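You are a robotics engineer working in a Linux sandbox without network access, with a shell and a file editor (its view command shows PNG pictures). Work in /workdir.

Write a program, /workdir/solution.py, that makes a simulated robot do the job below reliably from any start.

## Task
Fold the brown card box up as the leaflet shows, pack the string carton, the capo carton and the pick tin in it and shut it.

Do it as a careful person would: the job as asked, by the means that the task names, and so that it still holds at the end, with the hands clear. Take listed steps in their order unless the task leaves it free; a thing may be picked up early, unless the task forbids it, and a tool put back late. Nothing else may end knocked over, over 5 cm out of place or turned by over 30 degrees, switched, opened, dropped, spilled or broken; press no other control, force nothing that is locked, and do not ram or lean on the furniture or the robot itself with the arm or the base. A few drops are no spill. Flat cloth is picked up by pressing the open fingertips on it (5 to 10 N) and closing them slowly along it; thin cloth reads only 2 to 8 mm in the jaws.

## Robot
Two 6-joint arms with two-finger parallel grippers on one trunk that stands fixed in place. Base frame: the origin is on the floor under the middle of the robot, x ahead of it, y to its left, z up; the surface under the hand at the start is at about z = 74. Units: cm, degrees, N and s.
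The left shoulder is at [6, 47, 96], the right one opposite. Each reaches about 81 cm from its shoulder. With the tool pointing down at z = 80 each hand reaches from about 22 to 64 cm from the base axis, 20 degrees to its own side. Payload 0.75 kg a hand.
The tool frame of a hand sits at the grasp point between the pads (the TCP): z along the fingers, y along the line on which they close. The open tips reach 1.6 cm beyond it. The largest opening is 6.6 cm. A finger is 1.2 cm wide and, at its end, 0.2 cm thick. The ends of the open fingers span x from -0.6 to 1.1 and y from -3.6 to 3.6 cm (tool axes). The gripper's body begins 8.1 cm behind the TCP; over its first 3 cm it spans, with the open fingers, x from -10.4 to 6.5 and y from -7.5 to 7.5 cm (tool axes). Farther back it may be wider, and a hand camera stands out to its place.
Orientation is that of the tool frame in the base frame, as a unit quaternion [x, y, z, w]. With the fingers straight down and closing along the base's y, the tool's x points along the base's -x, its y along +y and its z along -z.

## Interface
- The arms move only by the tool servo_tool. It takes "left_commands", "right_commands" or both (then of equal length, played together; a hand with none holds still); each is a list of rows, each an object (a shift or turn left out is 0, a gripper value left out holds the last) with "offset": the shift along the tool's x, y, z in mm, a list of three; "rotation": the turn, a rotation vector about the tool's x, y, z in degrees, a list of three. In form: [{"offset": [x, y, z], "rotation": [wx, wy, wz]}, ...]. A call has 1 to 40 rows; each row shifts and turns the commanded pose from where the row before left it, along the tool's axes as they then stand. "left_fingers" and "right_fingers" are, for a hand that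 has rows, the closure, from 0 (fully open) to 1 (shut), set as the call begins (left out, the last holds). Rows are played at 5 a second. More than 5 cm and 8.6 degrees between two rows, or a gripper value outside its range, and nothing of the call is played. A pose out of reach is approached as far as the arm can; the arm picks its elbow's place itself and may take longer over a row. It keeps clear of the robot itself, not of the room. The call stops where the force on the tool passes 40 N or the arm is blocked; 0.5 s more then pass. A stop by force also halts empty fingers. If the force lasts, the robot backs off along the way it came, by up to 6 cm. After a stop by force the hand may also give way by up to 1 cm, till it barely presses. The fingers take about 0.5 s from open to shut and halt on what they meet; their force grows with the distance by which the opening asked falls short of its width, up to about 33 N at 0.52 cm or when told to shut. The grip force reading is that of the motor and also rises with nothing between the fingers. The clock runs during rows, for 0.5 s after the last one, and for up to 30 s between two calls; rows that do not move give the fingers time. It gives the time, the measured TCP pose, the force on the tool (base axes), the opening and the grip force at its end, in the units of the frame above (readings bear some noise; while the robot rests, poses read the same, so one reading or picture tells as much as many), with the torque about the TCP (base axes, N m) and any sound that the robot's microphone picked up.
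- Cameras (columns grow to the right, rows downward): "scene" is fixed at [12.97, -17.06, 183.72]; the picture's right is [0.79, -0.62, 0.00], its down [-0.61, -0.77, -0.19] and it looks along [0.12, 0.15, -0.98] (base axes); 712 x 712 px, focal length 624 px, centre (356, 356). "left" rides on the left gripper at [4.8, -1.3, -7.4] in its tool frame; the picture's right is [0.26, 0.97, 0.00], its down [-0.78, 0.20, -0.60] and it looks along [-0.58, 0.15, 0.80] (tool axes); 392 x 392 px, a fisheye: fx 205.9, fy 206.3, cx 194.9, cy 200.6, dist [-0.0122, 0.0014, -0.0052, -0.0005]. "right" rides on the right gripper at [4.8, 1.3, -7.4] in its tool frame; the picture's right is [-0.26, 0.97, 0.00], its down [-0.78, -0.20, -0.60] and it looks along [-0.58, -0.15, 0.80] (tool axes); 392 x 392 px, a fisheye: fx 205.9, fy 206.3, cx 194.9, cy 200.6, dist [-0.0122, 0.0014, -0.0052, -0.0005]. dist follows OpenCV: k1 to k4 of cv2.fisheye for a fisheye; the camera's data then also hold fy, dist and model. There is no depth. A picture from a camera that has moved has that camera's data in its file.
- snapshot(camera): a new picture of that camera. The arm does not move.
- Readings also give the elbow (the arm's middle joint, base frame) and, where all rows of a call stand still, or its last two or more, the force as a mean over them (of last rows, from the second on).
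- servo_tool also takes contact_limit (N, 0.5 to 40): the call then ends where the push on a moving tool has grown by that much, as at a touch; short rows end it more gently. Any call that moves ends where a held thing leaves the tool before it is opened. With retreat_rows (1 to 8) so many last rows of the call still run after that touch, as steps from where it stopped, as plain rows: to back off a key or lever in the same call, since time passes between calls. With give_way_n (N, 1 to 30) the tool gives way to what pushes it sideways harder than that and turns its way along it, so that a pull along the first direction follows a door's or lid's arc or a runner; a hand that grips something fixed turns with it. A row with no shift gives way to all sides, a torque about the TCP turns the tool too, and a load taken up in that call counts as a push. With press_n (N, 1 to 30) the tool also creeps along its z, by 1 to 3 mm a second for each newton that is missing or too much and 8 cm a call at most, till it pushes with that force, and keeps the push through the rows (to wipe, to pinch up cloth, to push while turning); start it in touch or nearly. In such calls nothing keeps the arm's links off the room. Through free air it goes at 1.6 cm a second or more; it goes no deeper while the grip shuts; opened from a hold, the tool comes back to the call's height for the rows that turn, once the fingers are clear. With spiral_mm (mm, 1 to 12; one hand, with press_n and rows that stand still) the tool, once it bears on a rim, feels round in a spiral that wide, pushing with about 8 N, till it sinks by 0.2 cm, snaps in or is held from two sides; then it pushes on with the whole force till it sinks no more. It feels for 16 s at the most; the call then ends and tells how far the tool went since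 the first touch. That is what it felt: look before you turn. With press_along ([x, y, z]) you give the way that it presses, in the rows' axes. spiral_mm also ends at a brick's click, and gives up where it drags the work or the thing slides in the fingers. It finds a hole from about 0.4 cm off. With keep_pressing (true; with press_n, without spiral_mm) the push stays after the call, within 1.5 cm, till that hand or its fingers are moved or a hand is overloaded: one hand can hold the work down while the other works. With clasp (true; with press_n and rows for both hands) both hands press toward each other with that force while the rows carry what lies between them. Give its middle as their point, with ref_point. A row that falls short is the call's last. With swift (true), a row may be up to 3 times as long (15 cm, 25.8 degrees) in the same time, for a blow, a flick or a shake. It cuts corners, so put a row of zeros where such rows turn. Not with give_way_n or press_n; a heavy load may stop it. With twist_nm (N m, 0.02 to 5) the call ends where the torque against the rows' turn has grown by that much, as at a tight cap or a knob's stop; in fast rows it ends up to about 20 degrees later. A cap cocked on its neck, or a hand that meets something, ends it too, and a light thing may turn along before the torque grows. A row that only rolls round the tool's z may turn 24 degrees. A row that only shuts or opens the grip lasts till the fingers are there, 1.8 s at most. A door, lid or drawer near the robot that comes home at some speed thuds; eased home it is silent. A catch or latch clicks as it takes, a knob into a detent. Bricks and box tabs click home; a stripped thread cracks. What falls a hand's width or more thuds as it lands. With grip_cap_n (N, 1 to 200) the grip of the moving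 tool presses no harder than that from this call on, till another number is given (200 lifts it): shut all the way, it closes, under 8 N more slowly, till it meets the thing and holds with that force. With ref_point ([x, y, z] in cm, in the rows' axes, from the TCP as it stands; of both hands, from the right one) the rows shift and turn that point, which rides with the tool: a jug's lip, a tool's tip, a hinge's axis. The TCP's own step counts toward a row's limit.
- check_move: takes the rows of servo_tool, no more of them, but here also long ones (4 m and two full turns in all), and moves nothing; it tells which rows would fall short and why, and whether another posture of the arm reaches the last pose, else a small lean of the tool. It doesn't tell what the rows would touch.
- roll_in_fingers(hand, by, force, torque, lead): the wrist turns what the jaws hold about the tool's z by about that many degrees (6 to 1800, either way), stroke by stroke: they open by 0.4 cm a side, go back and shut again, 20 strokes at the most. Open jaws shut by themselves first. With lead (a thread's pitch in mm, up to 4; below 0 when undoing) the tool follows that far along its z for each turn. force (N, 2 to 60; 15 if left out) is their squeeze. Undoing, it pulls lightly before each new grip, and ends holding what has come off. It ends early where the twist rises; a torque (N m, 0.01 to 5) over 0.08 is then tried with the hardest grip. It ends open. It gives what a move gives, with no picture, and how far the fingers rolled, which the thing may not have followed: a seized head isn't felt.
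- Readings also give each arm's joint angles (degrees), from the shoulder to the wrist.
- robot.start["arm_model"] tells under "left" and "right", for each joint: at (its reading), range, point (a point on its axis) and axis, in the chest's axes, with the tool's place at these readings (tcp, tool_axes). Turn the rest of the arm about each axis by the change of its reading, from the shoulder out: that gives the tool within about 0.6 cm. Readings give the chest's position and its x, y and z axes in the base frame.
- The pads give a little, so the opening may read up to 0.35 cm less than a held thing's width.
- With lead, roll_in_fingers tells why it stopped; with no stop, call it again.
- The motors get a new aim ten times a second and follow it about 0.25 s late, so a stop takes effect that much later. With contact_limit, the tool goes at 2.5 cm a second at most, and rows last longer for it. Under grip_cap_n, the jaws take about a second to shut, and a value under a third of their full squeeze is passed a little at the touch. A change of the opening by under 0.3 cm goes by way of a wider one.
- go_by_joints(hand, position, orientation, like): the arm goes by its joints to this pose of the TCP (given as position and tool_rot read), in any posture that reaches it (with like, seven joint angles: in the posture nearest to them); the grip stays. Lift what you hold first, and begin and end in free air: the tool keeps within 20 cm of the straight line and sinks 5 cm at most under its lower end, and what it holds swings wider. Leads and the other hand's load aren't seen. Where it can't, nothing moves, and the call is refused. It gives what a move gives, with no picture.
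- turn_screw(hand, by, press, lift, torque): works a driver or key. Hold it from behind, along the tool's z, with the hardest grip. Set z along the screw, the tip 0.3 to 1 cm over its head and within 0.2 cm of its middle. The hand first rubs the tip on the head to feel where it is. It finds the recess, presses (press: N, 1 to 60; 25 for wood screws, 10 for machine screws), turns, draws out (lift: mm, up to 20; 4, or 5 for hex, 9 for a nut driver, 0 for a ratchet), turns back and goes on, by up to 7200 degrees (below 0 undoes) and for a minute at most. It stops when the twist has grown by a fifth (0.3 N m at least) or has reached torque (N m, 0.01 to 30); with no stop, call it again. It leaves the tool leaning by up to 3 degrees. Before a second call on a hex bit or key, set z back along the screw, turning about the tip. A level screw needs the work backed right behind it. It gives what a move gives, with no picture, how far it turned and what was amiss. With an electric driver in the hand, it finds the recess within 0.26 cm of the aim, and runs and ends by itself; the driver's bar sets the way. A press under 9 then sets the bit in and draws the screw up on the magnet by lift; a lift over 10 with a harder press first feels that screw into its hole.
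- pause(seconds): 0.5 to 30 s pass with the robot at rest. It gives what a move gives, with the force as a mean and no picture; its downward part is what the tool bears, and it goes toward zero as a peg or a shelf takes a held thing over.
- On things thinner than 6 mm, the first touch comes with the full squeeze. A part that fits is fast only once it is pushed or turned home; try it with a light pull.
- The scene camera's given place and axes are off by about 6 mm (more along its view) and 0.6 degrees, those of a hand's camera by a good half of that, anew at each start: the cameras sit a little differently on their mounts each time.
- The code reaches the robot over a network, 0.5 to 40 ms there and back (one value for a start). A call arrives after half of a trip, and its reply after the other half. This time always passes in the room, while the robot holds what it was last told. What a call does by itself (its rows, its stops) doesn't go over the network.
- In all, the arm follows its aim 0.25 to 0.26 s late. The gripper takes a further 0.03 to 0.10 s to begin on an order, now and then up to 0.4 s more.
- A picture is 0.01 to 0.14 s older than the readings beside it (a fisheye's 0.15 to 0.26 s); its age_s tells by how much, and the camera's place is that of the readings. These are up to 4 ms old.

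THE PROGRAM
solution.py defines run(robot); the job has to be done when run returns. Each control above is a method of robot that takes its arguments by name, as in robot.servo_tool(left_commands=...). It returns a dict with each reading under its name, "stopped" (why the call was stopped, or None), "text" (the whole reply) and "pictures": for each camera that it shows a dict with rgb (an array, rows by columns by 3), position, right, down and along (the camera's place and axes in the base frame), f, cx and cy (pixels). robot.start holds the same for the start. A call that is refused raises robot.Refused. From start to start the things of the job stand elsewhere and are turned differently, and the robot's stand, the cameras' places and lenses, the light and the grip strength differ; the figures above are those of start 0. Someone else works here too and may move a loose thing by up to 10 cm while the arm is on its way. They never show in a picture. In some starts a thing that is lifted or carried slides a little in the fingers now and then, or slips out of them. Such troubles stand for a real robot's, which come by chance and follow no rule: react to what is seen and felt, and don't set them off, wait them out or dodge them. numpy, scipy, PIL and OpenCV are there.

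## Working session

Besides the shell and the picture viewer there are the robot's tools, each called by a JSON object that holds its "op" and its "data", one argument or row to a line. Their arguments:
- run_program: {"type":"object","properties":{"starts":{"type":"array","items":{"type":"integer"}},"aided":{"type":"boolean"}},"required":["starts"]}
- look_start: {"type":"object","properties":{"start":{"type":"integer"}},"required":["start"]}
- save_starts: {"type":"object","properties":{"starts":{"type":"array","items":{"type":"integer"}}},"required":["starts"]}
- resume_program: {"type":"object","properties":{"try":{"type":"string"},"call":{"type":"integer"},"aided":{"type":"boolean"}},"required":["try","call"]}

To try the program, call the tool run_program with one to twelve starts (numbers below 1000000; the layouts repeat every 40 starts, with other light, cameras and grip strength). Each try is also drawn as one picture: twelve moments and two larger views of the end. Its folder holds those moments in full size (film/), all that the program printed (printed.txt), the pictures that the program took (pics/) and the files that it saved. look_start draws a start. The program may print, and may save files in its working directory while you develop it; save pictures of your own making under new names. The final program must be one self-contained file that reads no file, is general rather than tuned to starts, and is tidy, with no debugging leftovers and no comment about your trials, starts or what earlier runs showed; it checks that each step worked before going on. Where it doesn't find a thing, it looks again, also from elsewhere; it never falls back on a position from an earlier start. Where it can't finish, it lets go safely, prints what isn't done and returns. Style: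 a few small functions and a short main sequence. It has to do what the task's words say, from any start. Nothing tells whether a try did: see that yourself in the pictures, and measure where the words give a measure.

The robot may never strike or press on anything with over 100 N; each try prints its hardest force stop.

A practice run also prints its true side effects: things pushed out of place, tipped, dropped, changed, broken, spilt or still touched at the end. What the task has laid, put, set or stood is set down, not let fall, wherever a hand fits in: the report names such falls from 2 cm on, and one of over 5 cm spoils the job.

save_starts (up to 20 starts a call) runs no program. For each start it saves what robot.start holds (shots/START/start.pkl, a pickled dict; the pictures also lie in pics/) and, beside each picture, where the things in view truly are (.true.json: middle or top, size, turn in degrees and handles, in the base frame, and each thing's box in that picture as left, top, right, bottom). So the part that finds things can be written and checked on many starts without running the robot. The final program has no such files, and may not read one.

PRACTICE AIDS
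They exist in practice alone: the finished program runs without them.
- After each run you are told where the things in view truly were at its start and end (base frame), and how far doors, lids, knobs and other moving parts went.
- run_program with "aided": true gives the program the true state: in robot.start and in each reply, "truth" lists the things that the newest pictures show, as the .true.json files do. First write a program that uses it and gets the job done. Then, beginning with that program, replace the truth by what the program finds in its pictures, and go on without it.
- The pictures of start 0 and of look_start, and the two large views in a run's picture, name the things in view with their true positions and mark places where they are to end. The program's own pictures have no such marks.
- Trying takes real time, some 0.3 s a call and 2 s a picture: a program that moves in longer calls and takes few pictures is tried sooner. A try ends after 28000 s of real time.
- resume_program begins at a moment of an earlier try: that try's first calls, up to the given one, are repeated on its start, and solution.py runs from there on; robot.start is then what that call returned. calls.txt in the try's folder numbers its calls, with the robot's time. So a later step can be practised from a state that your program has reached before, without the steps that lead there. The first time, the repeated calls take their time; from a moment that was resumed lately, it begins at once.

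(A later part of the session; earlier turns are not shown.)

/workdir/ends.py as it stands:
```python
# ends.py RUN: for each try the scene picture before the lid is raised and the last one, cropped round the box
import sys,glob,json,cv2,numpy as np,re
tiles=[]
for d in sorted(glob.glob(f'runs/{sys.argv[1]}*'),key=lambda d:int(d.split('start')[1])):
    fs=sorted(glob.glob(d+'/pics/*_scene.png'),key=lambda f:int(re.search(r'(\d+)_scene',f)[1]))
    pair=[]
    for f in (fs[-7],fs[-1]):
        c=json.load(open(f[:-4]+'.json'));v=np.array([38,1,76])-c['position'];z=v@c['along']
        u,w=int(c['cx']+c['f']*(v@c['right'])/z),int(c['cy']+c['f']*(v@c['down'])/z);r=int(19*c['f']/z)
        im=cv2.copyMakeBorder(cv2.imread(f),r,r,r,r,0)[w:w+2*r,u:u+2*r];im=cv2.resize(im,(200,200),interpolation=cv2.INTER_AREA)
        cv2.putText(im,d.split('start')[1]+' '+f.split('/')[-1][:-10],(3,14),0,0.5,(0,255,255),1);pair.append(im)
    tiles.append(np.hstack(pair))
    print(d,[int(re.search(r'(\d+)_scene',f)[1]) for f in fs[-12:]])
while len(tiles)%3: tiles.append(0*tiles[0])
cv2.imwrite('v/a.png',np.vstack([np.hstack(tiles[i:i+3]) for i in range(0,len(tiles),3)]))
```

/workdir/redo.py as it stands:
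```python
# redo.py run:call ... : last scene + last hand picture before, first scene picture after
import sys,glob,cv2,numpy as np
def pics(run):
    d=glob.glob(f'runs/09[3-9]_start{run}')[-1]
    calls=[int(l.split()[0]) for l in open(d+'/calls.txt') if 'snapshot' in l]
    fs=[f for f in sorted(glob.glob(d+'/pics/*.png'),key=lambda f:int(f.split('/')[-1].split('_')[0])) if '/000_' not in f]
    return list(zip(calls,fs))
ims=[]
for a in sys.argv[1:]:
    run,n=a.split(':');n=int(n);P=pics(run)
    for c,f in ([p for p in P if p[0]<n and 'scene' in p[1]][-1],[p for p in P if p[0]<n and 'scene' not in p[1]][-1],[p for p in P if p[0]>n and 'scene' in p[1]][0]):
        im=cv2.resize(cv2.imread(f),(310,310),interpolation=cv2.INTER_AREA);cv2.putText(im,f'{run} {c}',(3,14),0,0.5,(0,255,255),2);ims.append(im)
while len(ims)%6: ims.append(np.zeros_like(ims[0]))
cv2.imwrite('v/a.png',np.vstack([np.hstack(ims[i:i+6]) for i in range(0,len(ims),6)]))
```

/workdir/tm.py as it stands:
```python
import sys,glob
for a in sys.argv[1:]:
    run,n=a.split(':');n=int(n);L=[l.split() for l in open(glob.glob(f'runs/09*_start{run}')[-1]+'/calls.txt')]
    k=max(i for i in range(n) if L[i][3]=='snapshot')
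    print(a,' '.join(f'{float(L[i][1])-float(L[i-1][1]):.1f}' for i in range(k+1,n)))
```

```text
truly, at the start (base frame, cm): brown card box middle [45.5, 8.5, 74.1], turned 155.0 degrees; string carton middle [52.8, -41.9, 74.8], turned 162.0 degrees; brown card box inside top [45.4, 8.4, 74.3], turned 155.0 degrees; capo carton middle [53.7, -24.2, 74.8], turned 53.0 degrees; pick tin middle [70.0, 39.7, 74.8], turned 73.0 degrees; brown card box lid middle [36.2, -11.5, 74.1], turned to 0.0 degrees (shut 90.0, open 0.0); brown card box right side middle [34.4, 13.7, 74.1], turned to 0.0 degrees (shut 90.0, open 0.0); brown card box lid flap middle [31.8, -20.9, 74.1], turned to 0.0 degrees (shut 90.0, open 0.0); brown card box right lid wing middle [25.8, -7.1, 74.1], turned to 0.0 degrees (shut 90.0, open 0.0); brown card box right back ear middle [29.6, 3.5, 74.1], turned to 0.0 degrees (shut 90.0, open 0.0); brown card box right front ear middle [39.1, 23.9, 74.1], turned to -0.0 degrees (shut 90.0, open 0.0); brown card box left lid wing middle [46.2, -16.6, 74.1], turned to 0.0 degrees (shut 90.0, open 0.0); brown card box back wall middle [40.7, -1.7, 74.1], turned to -0.0 degrees (shut 90.0, open 0.0); brown card box front wall middle [50.3, 18.8, 74.1], turned to -0.0 degrees (shut 90.0, open 0.0); brown card box left back ear middle [51.9, -6.9, 74.1], turned to 0.0 degrees (shut 90.0, open 0.0); brown card box wall top middle [51.6, 21.5, 74.1], turned to -0.0 degrees (shut 90.0, open 0.0)
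truly, at the end (base frame, cm): brown card box middle [38.5, 2.3, 74.1], turned -173.0 degrees; brown card box inside top [38.5, 2.1, 74.3], turned -173.0 degrees; brown card box wall top middle [37.5, 10.6, 79.5], turned to 78.3 degrees (shut 90.0, open 0.0); brown card box front wall middle [37.4, 10.9, 76.8], turned to 89.6 degrees (shut 90.0, open 0.0); brown card box inner wall middle [37.5, 10.2, 77.0], turned to 100.8 degrees (shut 90.0, open 0.0); brown card box lid flap middle [37.6, 9.7, 77.2], turned to 87.3 degrees (shut 90.0, open 0.0); brown card box right back ear middle [32.8, -6.8, 76.8], turned to 89.5 degrees (shut 90.0, open 0.0); brown card box back wall middle [39.6, -6.4, 76.8], turned to 87.6 degrees (shut 90.0, open 0.0); brown card box lid middle [38.6, 1.6, 79.4], turned to 92.5 degrees (shut 90.0, open 0.0); brown card box right lid wing middle [29.4, 0.8, 77.4], turned to 90.3 degrees (shut 90.0, open 0.0); brown card box right side middle [28.9, 1.1, 76.8], turned to 89.5 degrees (shut 90.0, open 0.0); brown card box left side middle [48.1, 3.4, 76.8], turned to 89.5 degrees (shut 90.0, open 0.0)
truly, parts that move: brown card box lid turns from 90 (shut) to 0 (open) degrees: 0 at the start, -0.9 to 92.6 on the way, 92.5 at the end; brown card box right side turns from 90 (shut) to 0 (open) degrees: 0 at the start, 0 to 148.8 on the way, 89.5 at the end; brown card box lid flap turns from 90 (shut) to 0 (open) degrees: 0 at the start, 0 to 123.2 on the way, 87.3 at the end; brown card box right lid wing turns from 90 (shut) to 0 (open) degrees: 0 at the start, 0 to 162.9 on the way, 90.3 at the end; brown card box right back ear turns from 90 (shut) to 0 (open) degrees: 0 at the start, -36.7 to 155.3 on the way, 89.5 at the end; brown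 card box right front ear turns from 90 (shut) to 0 (open) degrees: -0 at the start, -36.8 to 152.2 on the way, 89.6 at the end; brown card box left lid wing turns from 90 (shut) to 0 (open) degrees: 0 at the start, 0 to 165.4 on the way, 93.1 at the end; brown card box back wall turns from 90 (shut) to 0 (open) degrees: -0 at the start, -1.8 to 90.5 on the way, 87.6 at the end

start 225: the program ran to its end; ended at 1301 s after 674 calls; force stops 0; side effects: none; picture: runs/100_start225/film.png
truly, at the start (base frame, cm): brown card box middle [33.7, 2.7, 74.1], turned -3.0 degrees; string carton middle [33.0, -28.5, 74.8], turned -39.0 degrees; brown card box inside top [33.7, 2.8, 74.3], turned -3.0 degrees; capo carton middle [52.5, -23.6, 74.8], turned -113.0 degrees; pick tin middle [29.6, 43.8, 74.8], turned 123.0 degrees; brown card box back wall middle [34.4, 14.0, 74.1], turned to -0.0 degrees (shut 90.0, open 0.0); brown card box left back ear middle [22.1, 14.6, 74.1], turned to 0.0 degrees (shut 90.0, open 0.0); brown card box left side middle [21.4, 3.4, 74.1], turned to 0.0 degrees (shut 90.0, open 0.0); brown card box right back ear middle [46.6, 13.2, 74.1], turned to 0.0 degrees (shut 90.0, open 0.0); brown card box lid middle [35.0, 24.8, 74.1], turned to 0.0 degrees (shut 90.0, open 0.0); brown card box right side middle [46.0, 1.9, 74.1], turned to 0.0 degrees (shut 90.0, open 0.0); brown card box wall top middle [32.9, -11.6, 74.1], turned to -0.0 degrees (shut 90.0, open 0.0); brown card box inner wall middle [32.7, -14.6, 74.1], turned to -0.0 degrees (shut 90.0, open 0.0); brown card box front wall middle [33.0, -8.6, 74.1], turned to -0.0 degrees (shut 90.0, open 0.0); brown card box left lid wing middle [23.8,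 25.8, 74.1], turned to 0.0 degrees (shut 90.0, open 0.0); brown card box right lid wing middle [46.3, 24.4, 74.1], turned to 0.0 degrees (shut 90.0, open 0.0)
truly, at the end (base frame, cm): brown card box middle [37.6, -1.4, 74.1], turned -6.0 degrees; string carton middle [33.8, -3.0, 75.1], turned 84.0 degrees; brown card box inside top [37.6, -1.2, 74.3], turned -6.0 degrees; capo carton middle [40.9, -4.1, 75.1], turned 84.0 degrees; pick tin middle [40.4, 3.4, 75.1], turned 26.0 degrees; brown card box wall top middle [36.8, -9.7, 79.5], turned to 78.1 degrees (shut 90.0, open 0.0); brown card box left front ear middle [30.1, -9.0, 76.8], turned to 89.6 degrees (shut 90.0, open 0.0); brown card box front wall middle [36.7, -10.0, 76.8], turned to 89.6 degrees (shut 90.0, open 0.0); brown card box inner wall middle [36.8, -9.3, 77.0], turned to 100.9 degrees (shut 90.0, open 0.0); brown card box lid flap middle [36.8, -8.9, 77.0], turned to 86.7 degrees (shut 90.0, open 0.0); brown card box left back ear middle [31.8, 7.6, 76.8], turned to 90.0 degrees (shut 90.0, open 0.0); brown card box back wall middle [38.5, 7.3, 76.8], turned to 87.7 degrees (shut 90.0, open 0.0); brown card box lid middle [37.7, -0.7, 79.3], turned to 93.1 degrees (shut 90.0, open 0.0); brown card box right back ear middle [45.2, 6.2, 76.8], turned to 89.5 degrees (shut 90.0, open 0.0); brown card box left lid wing middle [28.5, -0.1, 77.3], turned to 90.3 degrees (shut 90.0, open 0.0); brown card box left side middle [28.0, -0.4, 76.8], turned to 89.7 degrees (shut 90.0, open 0.0)
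truly, parts that move: brown card box back wall turns from 90 (shut) to 0 (open) degrees: -0 at the start, -2.1 to 90.5 on the way, 87.7 at the end; brown card box left back ear turns from 90 (shut) to 0 (open) degrees: 0 at the start, -29.2 to 155.9 on the way, 90 at the end; brown card box left side turns from 90 (shut) to 0 (open) degrees: 0 at the start, 0 to 147.3 on the way, 89.7 at the end; brown card box right back ear turns from 90 (shut) to 0 (open) degrees: 0 at the start, -29.1 to 153.2 on the way, 89.5 at the end; brown card box lid turns from 90 (shut) to 0 (open) degrees: 0 at the start, -0.8 to 93.3 on the way, 93.1 at the end; brown card box right side turns from 90 (shut) to 0 (open) degrees: 0 at the start, 0 to 147.3 on the way, 88.7 at the end; brown card box wall top turns from 90 (shut) to 0 (open) degrees: -0 at the start, -0.4 to 80.4 on the way, 78.1 at the end; brown card box inner wall turns from 90 (shut) to 0 (open) degrees: -0 at the start, -0 to 126 on the way, 100.9 at the end

start 229: the program ran to its end; ended at 1283 s after 660 calls; force stops 0; side effects: none; picture: runs/100_start229/film.png
truly, at the start (base frame, cm): brown card box middle [38.1, 21.8, 74.1], turned 163.0 degrees; string carton middle [54.3, -20.3, 74.8], turned -81.0 degrees; brown card box inside top [38.1, 21.6, 74.3], turned 163.0 degrees; capo carton middle [52.0, -8.4, 74.8], turned 165.0 degrees; pick tin middle [53.6, 45.4, 74.8], turned -24.0 degrees; brown card box front wall middle [41.4, 32.6, 74.1], turned to -0.0 degrees (shut 90.0, open 0.0); brown card box wall top middle [42.3, 35.5, 74.1], turned to -0.0 degrees (shut 90.0, open 0.0); brown card box inner wall middle [43.1, 38.3, 74.1], turned to -0.0 degrees (shut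 90.0, open 0.0); brown card box left front ear middle [53.2, 29.0, 74.1], turned to -0.0 degrees (shut 90.0, open 0.0); brown card box left side middle [49.9, 18.2, 74.1], turned to 0.0 degrees (shut 90.0, open 0.0); brown card box right front ear middle [29.6, 36.1, 74.1], turned to -0.0 degrees (shut 90.0, open 0.0); brown card box right side middle [26.3, 25.4, 74.1], turned to 0.0 degrees (shut 90.0, open 0.0); brown card box lid middle [31.7, 0.6, 74.1], turned to 0.0 degrees (shut 90.0, open 0.0); brown card box lid flap middle [28.7, -9.3, 74.1], turned to 0.0 degrees (shut 90.0, open 0.0); brown card box right lid wing middle [20.9, 3.5, 74.1], turned to 0.0 degrees (shut 90.0, open 0.0); brown card box back wall middle [34.9, 11.0, 74.1], turned to -0.0 degrees (shut 90.0, open 0.0)
truly, at the end (base frame, cm): brown card box middle [37.8, 1.8, 74.1], turned -173.0 degrees; brown card box inside top [37.8, 1.7, 74.3], turned -173.0 degrees; brown card box wall top middle [36.9, 10.1, 79.5], turned to 78.9 degrees (shut 90.0, open 0.0); brown card box front wall middle [36.8, 10.5, 76.8], turned to 89.6 degrees (shut 90.0, open 0.0); brown card box inner wall middle [36.9, 9.8, 77.0], turned to 100.2 degrees (shut 90.0, open 0.0); brown card box lid flap middle [37.0, 9.3, 76.9], turned to 86.5 degrees (shut 90.0, open 0.0); brown card box right back ear middle [32.1, -7.2, 76.8], turned to 89.8 degrees (shut 90.0, open 0.0); brown card box back wall middle [38.8, -6.9, 76.8], turned to 87.7 degrees (shut 90.0, open 0.0); brown card box lid middle [37.9, 1.1, 79.3], turned to 93.3 degrees (shut 90.0, open 0.0); brown card box right lid wing middle [28.7, 0.4, 77.2], turned to 90.2 degrees (shut 90.0, open 0.0); brown card box right side middle [28.2, 0.7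, 76.8], turned to 89.7 degrees (shut 90.0, open 0.0); brown card box left side middle [47.4, 3.0, 76.8], turned to 89.7 degrees (shut 90.0, open 0.0)
truly, parts that move: brown card box front wall turns from 90 (shut) to 0 (open) degrees: -0 at the start, -0.8 to 90.8 on the way, 89.6 at the end; brown card box wall top turns from 90 (shut) to 0 (open) degrees: -0 at the start, -0.6 to 81.2 on the way, 78.9 at the end; brown card box inner wall turns from 90 (shut) to 0 (open) degrees: -0 at the start, -0.3 to 125.8 on the way, 100.2 at the end; brown card box left front ear turns from 90 (shut) to 0 (open) degrees: -0 at the start, -29.9 to 149.6 on the way, 89.6 at the end; brown card box left side turns from 90 (shut) to 0 (open) degrees: 0 at the start, 0 to 147.5 on the way, 89.7 at the end; brown card box right front ear turns from 90 (shut) to 0 (open) degrees: -0 at the start, -53.3 to 152.1 on the way, 89.6 at the end; brown card box right side turns from 90 (shut) to 0 (open) degrees: 0 at the start, 0 to 153.3 on the way, 89.7 at the end; brown card box lid turns from 90 (shut) to 0 (open) degrees: 0 at the start, -0.7 to 93.7 on the way, 93.3 at the end
```

```bash
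cd /workdir && cat runs/100_*/printed.txt | wc -c; sed -i "s#runs/09\[3-9\]_start#runs/*_start#; s#d=glob.glob(\(.*\))\[-1\]#d=sorted(glob.glob(\1))[-1]#" redo.py; sed -i "s#glob.glob(f'runs/09\*_start{run}')#sorted(glob.glob(f'runs/*_start{run}'))#" tm.py; python3 ends.py 100 >/dev/null; cp v/a.png v/b.png; B=$(for d in runs/100_*; do awk -v s=${d##*start} '$4=="go_by_joints" && $1>45 {if ($1==p+2) printf "%s:%s ", s, p; p=$1}' $d/calls.txt; done); echo $B; python3 tm.py $B; python3 redo.py $B; cmp solution.py old2/solution_099.py && echo final-in-place
```

```text
0
205:325 206:87 206:115 206:137 208:69 213:321 215:85 216:75 217:378 223:465
205:325 2.6 1.3 0.9 3.3 6.7 1.5 1.4 2.3 1.5 4.7 1.6 1.3 1.3 0.9 0.9 0.8 0.8 0.7 1.7 0.9 1.7 1.1 1.1 1.8 1.3 1.1 1.1 1.1 3.1 0.8
206:87 1.0 1.3 1.1 0.9 2.0 2.3 0.7
206:115 1.8 0.8 1.7 1.0 1.3 1.1 1.2 1.1 0.9 1.3 1.2 1.1 1.1 3.4 0.7
206:137 1.8 0.8 3.9 0.9 1.4 1.1 1.1 1.2 0.9 1.3 1.2 1.1 1.1 3.2 0.7
208:69 1.4 0.9 0.9 0.9 1.2 4.6 0.9 1.3 0.9 1.3 1.1 1.1 1.2 1.1 0.7
213:321 2.2 1.3 3.4 6.7 1.6 1.4 2.3 1.6 4.7 1.6 1.4 1.3 1.0 0.9 0.8 0.7 1.1 1.7 1.0 1.7 1.2 1.1 1.8 1.3 1.2 1.2 1.1 3.2 0.7
215:85 1.7 0.8 3.6 1.0 1.3 1.2 1.1 1.2 0.9 1.4 1.1 1.2 1.1 2.8 0.7
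216:75 1.3 0.9 0.9 1.2 3.3 0.9 1.3 1.1 1.1 1.1 0.9 1.3 6.1 0.8
217:378 2.1 1.3 0.9 2.2 6.7 1.5 1.4 2.3 1.6 4.7 1.5 1.4 1.3 0.9 1.0 0.9 0.7 0.8 1.7 0.9 1.8 1.2 1.1 1.8 1.3 1.1 1.2 1.1 3.2 0.7
223:465 2.7 0.9 1.0 1.1 0.9 6.6 1.5 7.9 4.9 1.1 1.2 1.3 0.9 1.3 1.0 1.5 1.1 1.2 0.7
final-in-place
```

View /workdir/v/b.png

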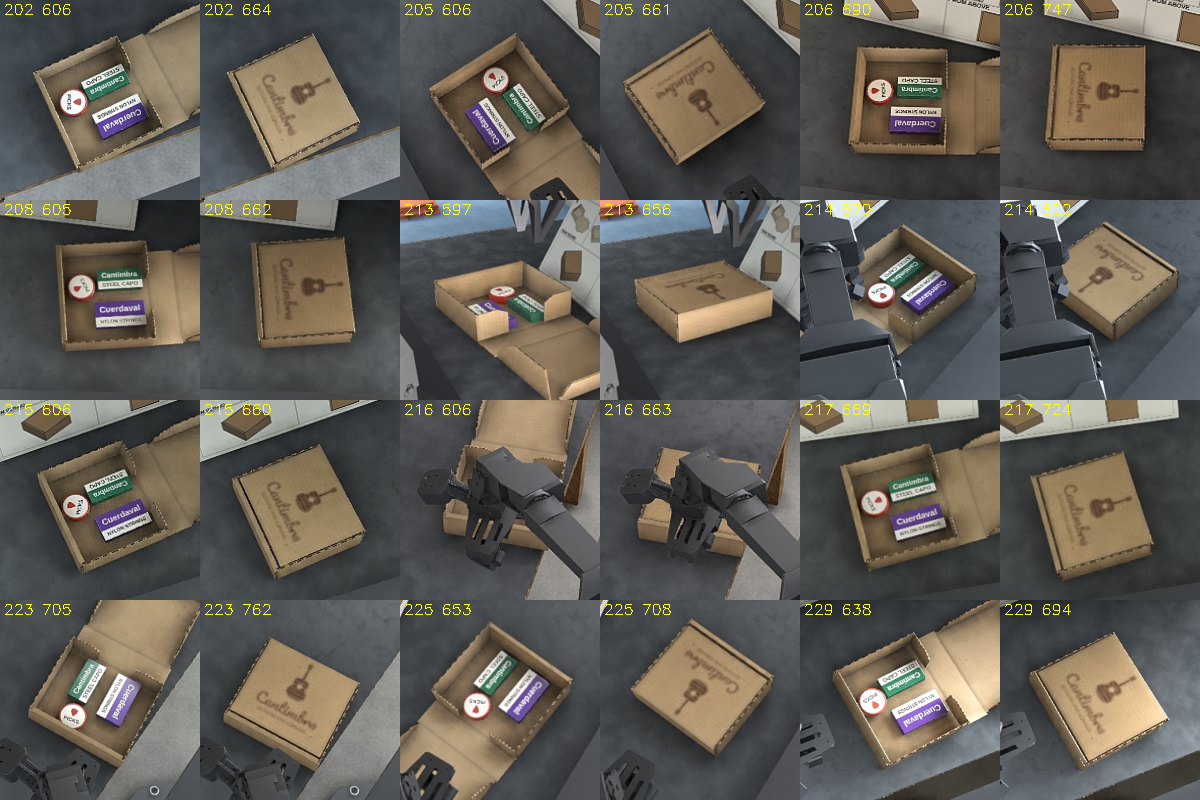

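View /workdir/v/a.png

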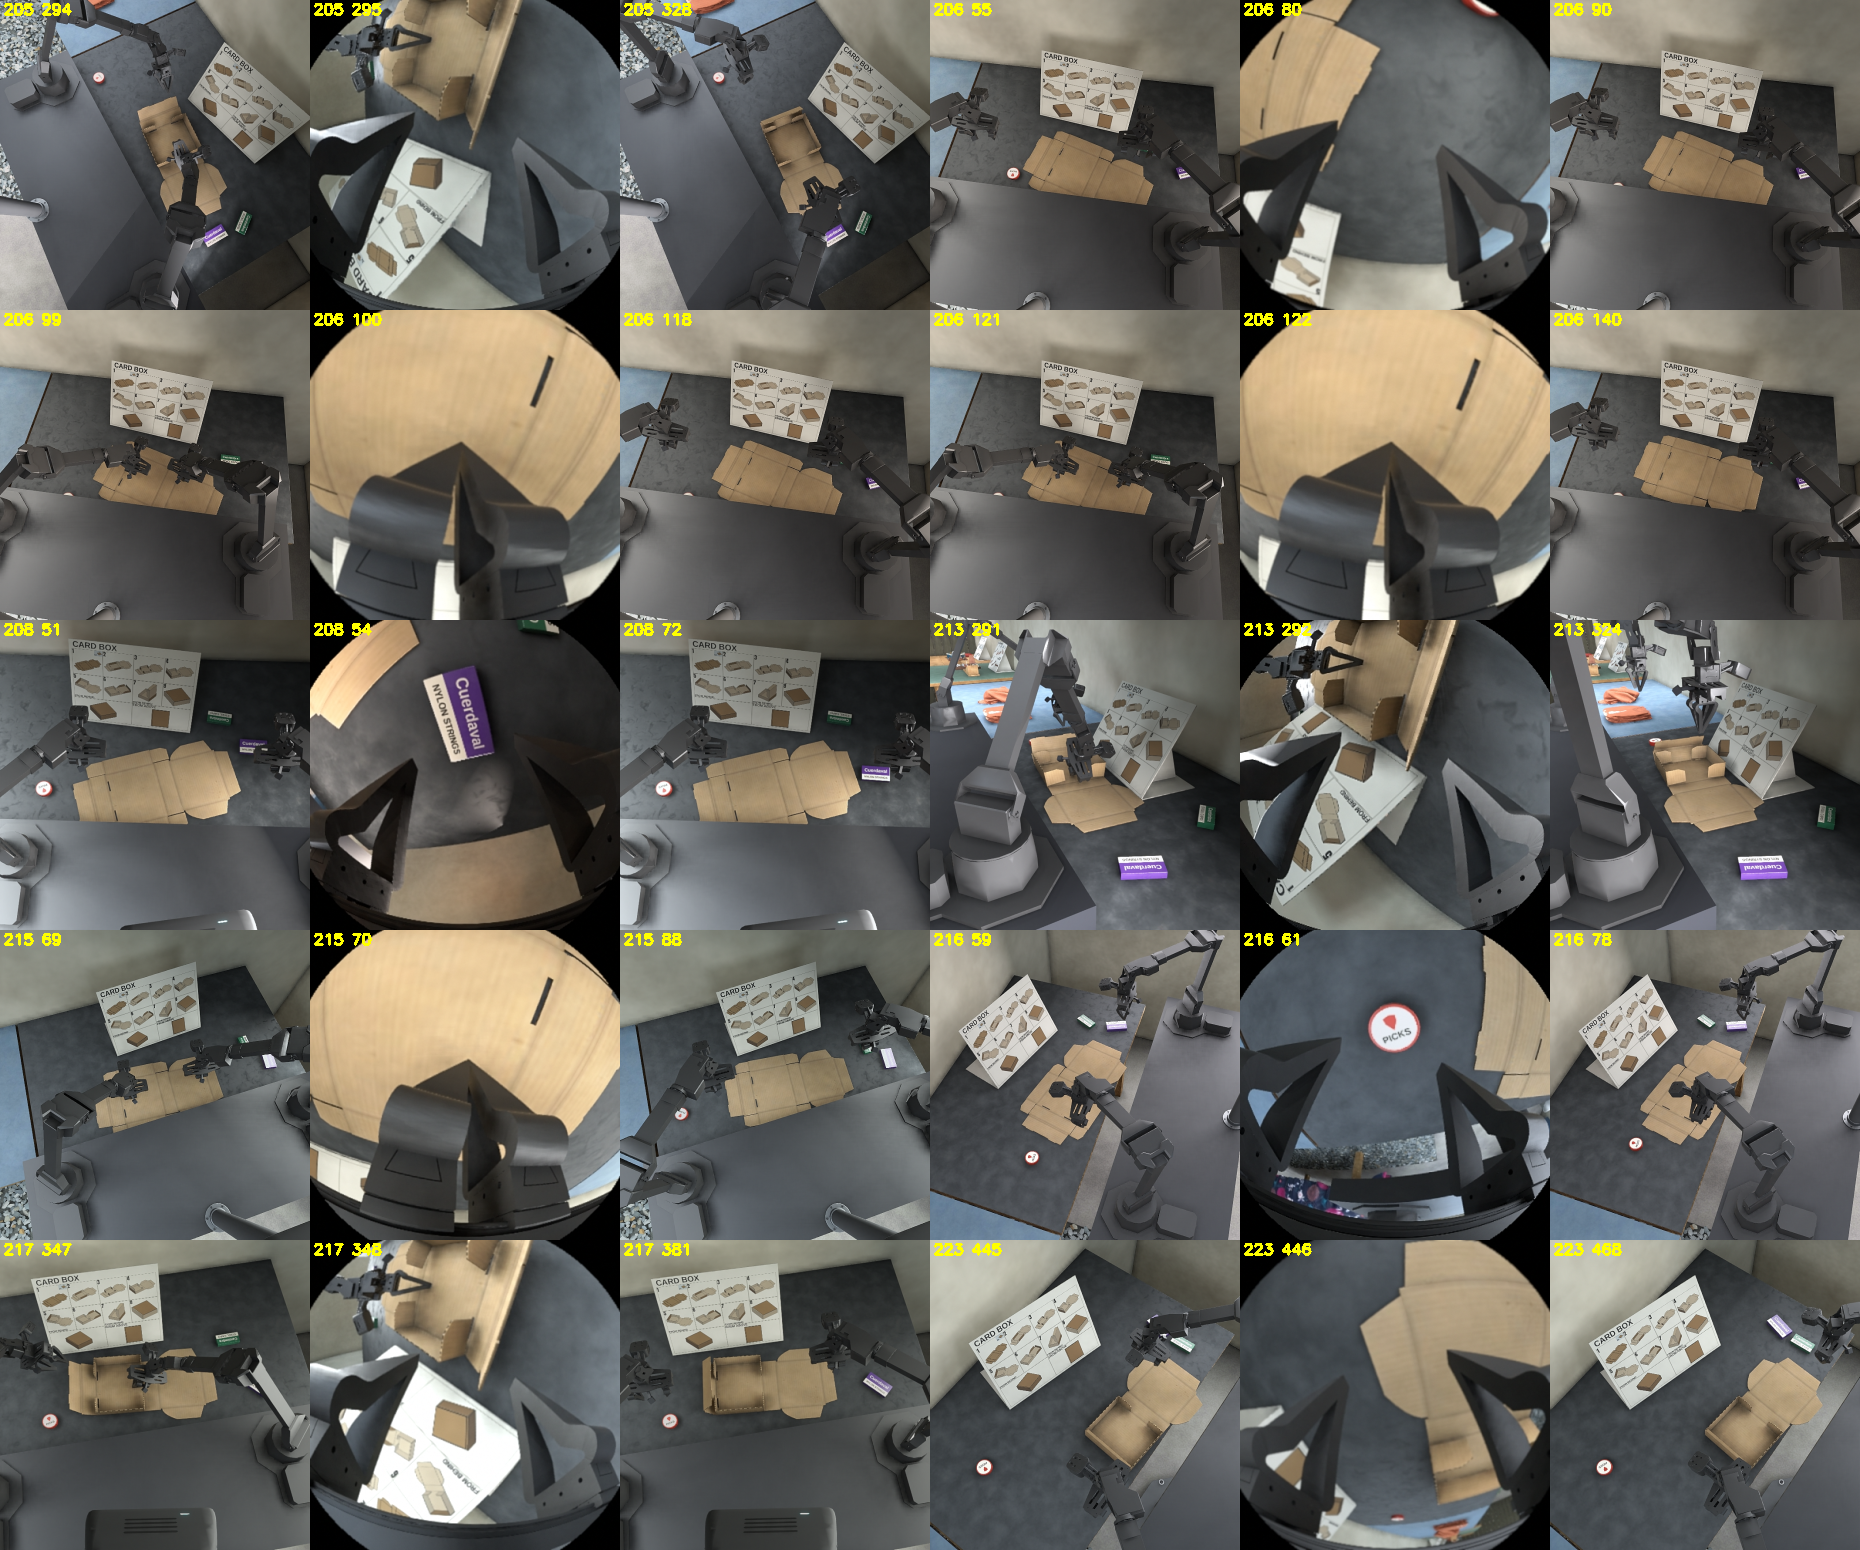

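```bash
cd /workdir && python3 - <<'E'
import glob,cv2,numpy as np
fs=sorted(glob.glob('runs/100_start216/pics/*_left.png'),key=lambda f:int(f.split('/')[-1].split('_')[0]))
cv2.imwrite('v/a.png',np.hstack([cv2.imread(f) for f in (fs[-4],fs[-1])]))
E
grep -n "#" solution.py | grep -v "# ----" | cut -c1-140; grep -n "print(\|^import\|^from" solution.py; grep -n -i "truth\|start [0-9]\|debug\|trial" solution.py; python3 -m pyflakes solution.py 2>&1 | head -3
```

```text
16:FAR = 44.0  # Beyond this x a hand may touch the leaflet.
559:POSTURES = [(0, 0), (90, 0), (0, 24), (0, 34), (0, 45), (0, 58)]  # roll and tilt: flat, on edge, leaning
1187:FOLDS = {  # station, the holding fingertips' spot and lean, the pushing hand's tilt, least and wanted angle
1311:# The hand's lean, the outer fingertip's height and the opening, stage by stage.
2:from contextlib import contextmanager, suppress
3:from itertools import product
5:import cv2
6:import numpy as np
7:from scipy.optimize import least_squares
8:from scipy.spatial.transform import Rotation as Rot
1566:        print(f"The box isn't packed and shut: {trouble}.")
python3.13: No module named pyflakes
```

View /workdir/v/a.png

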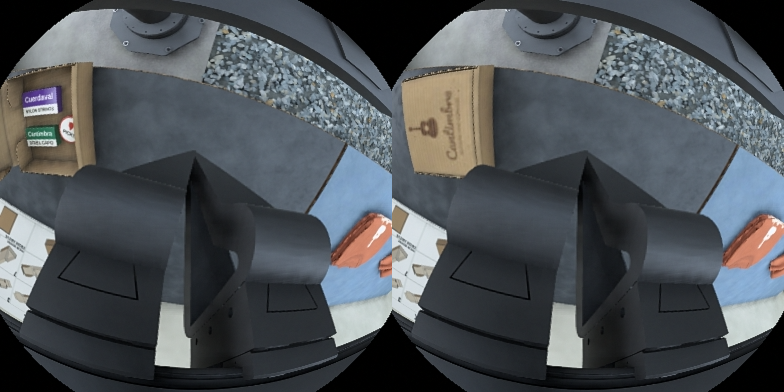

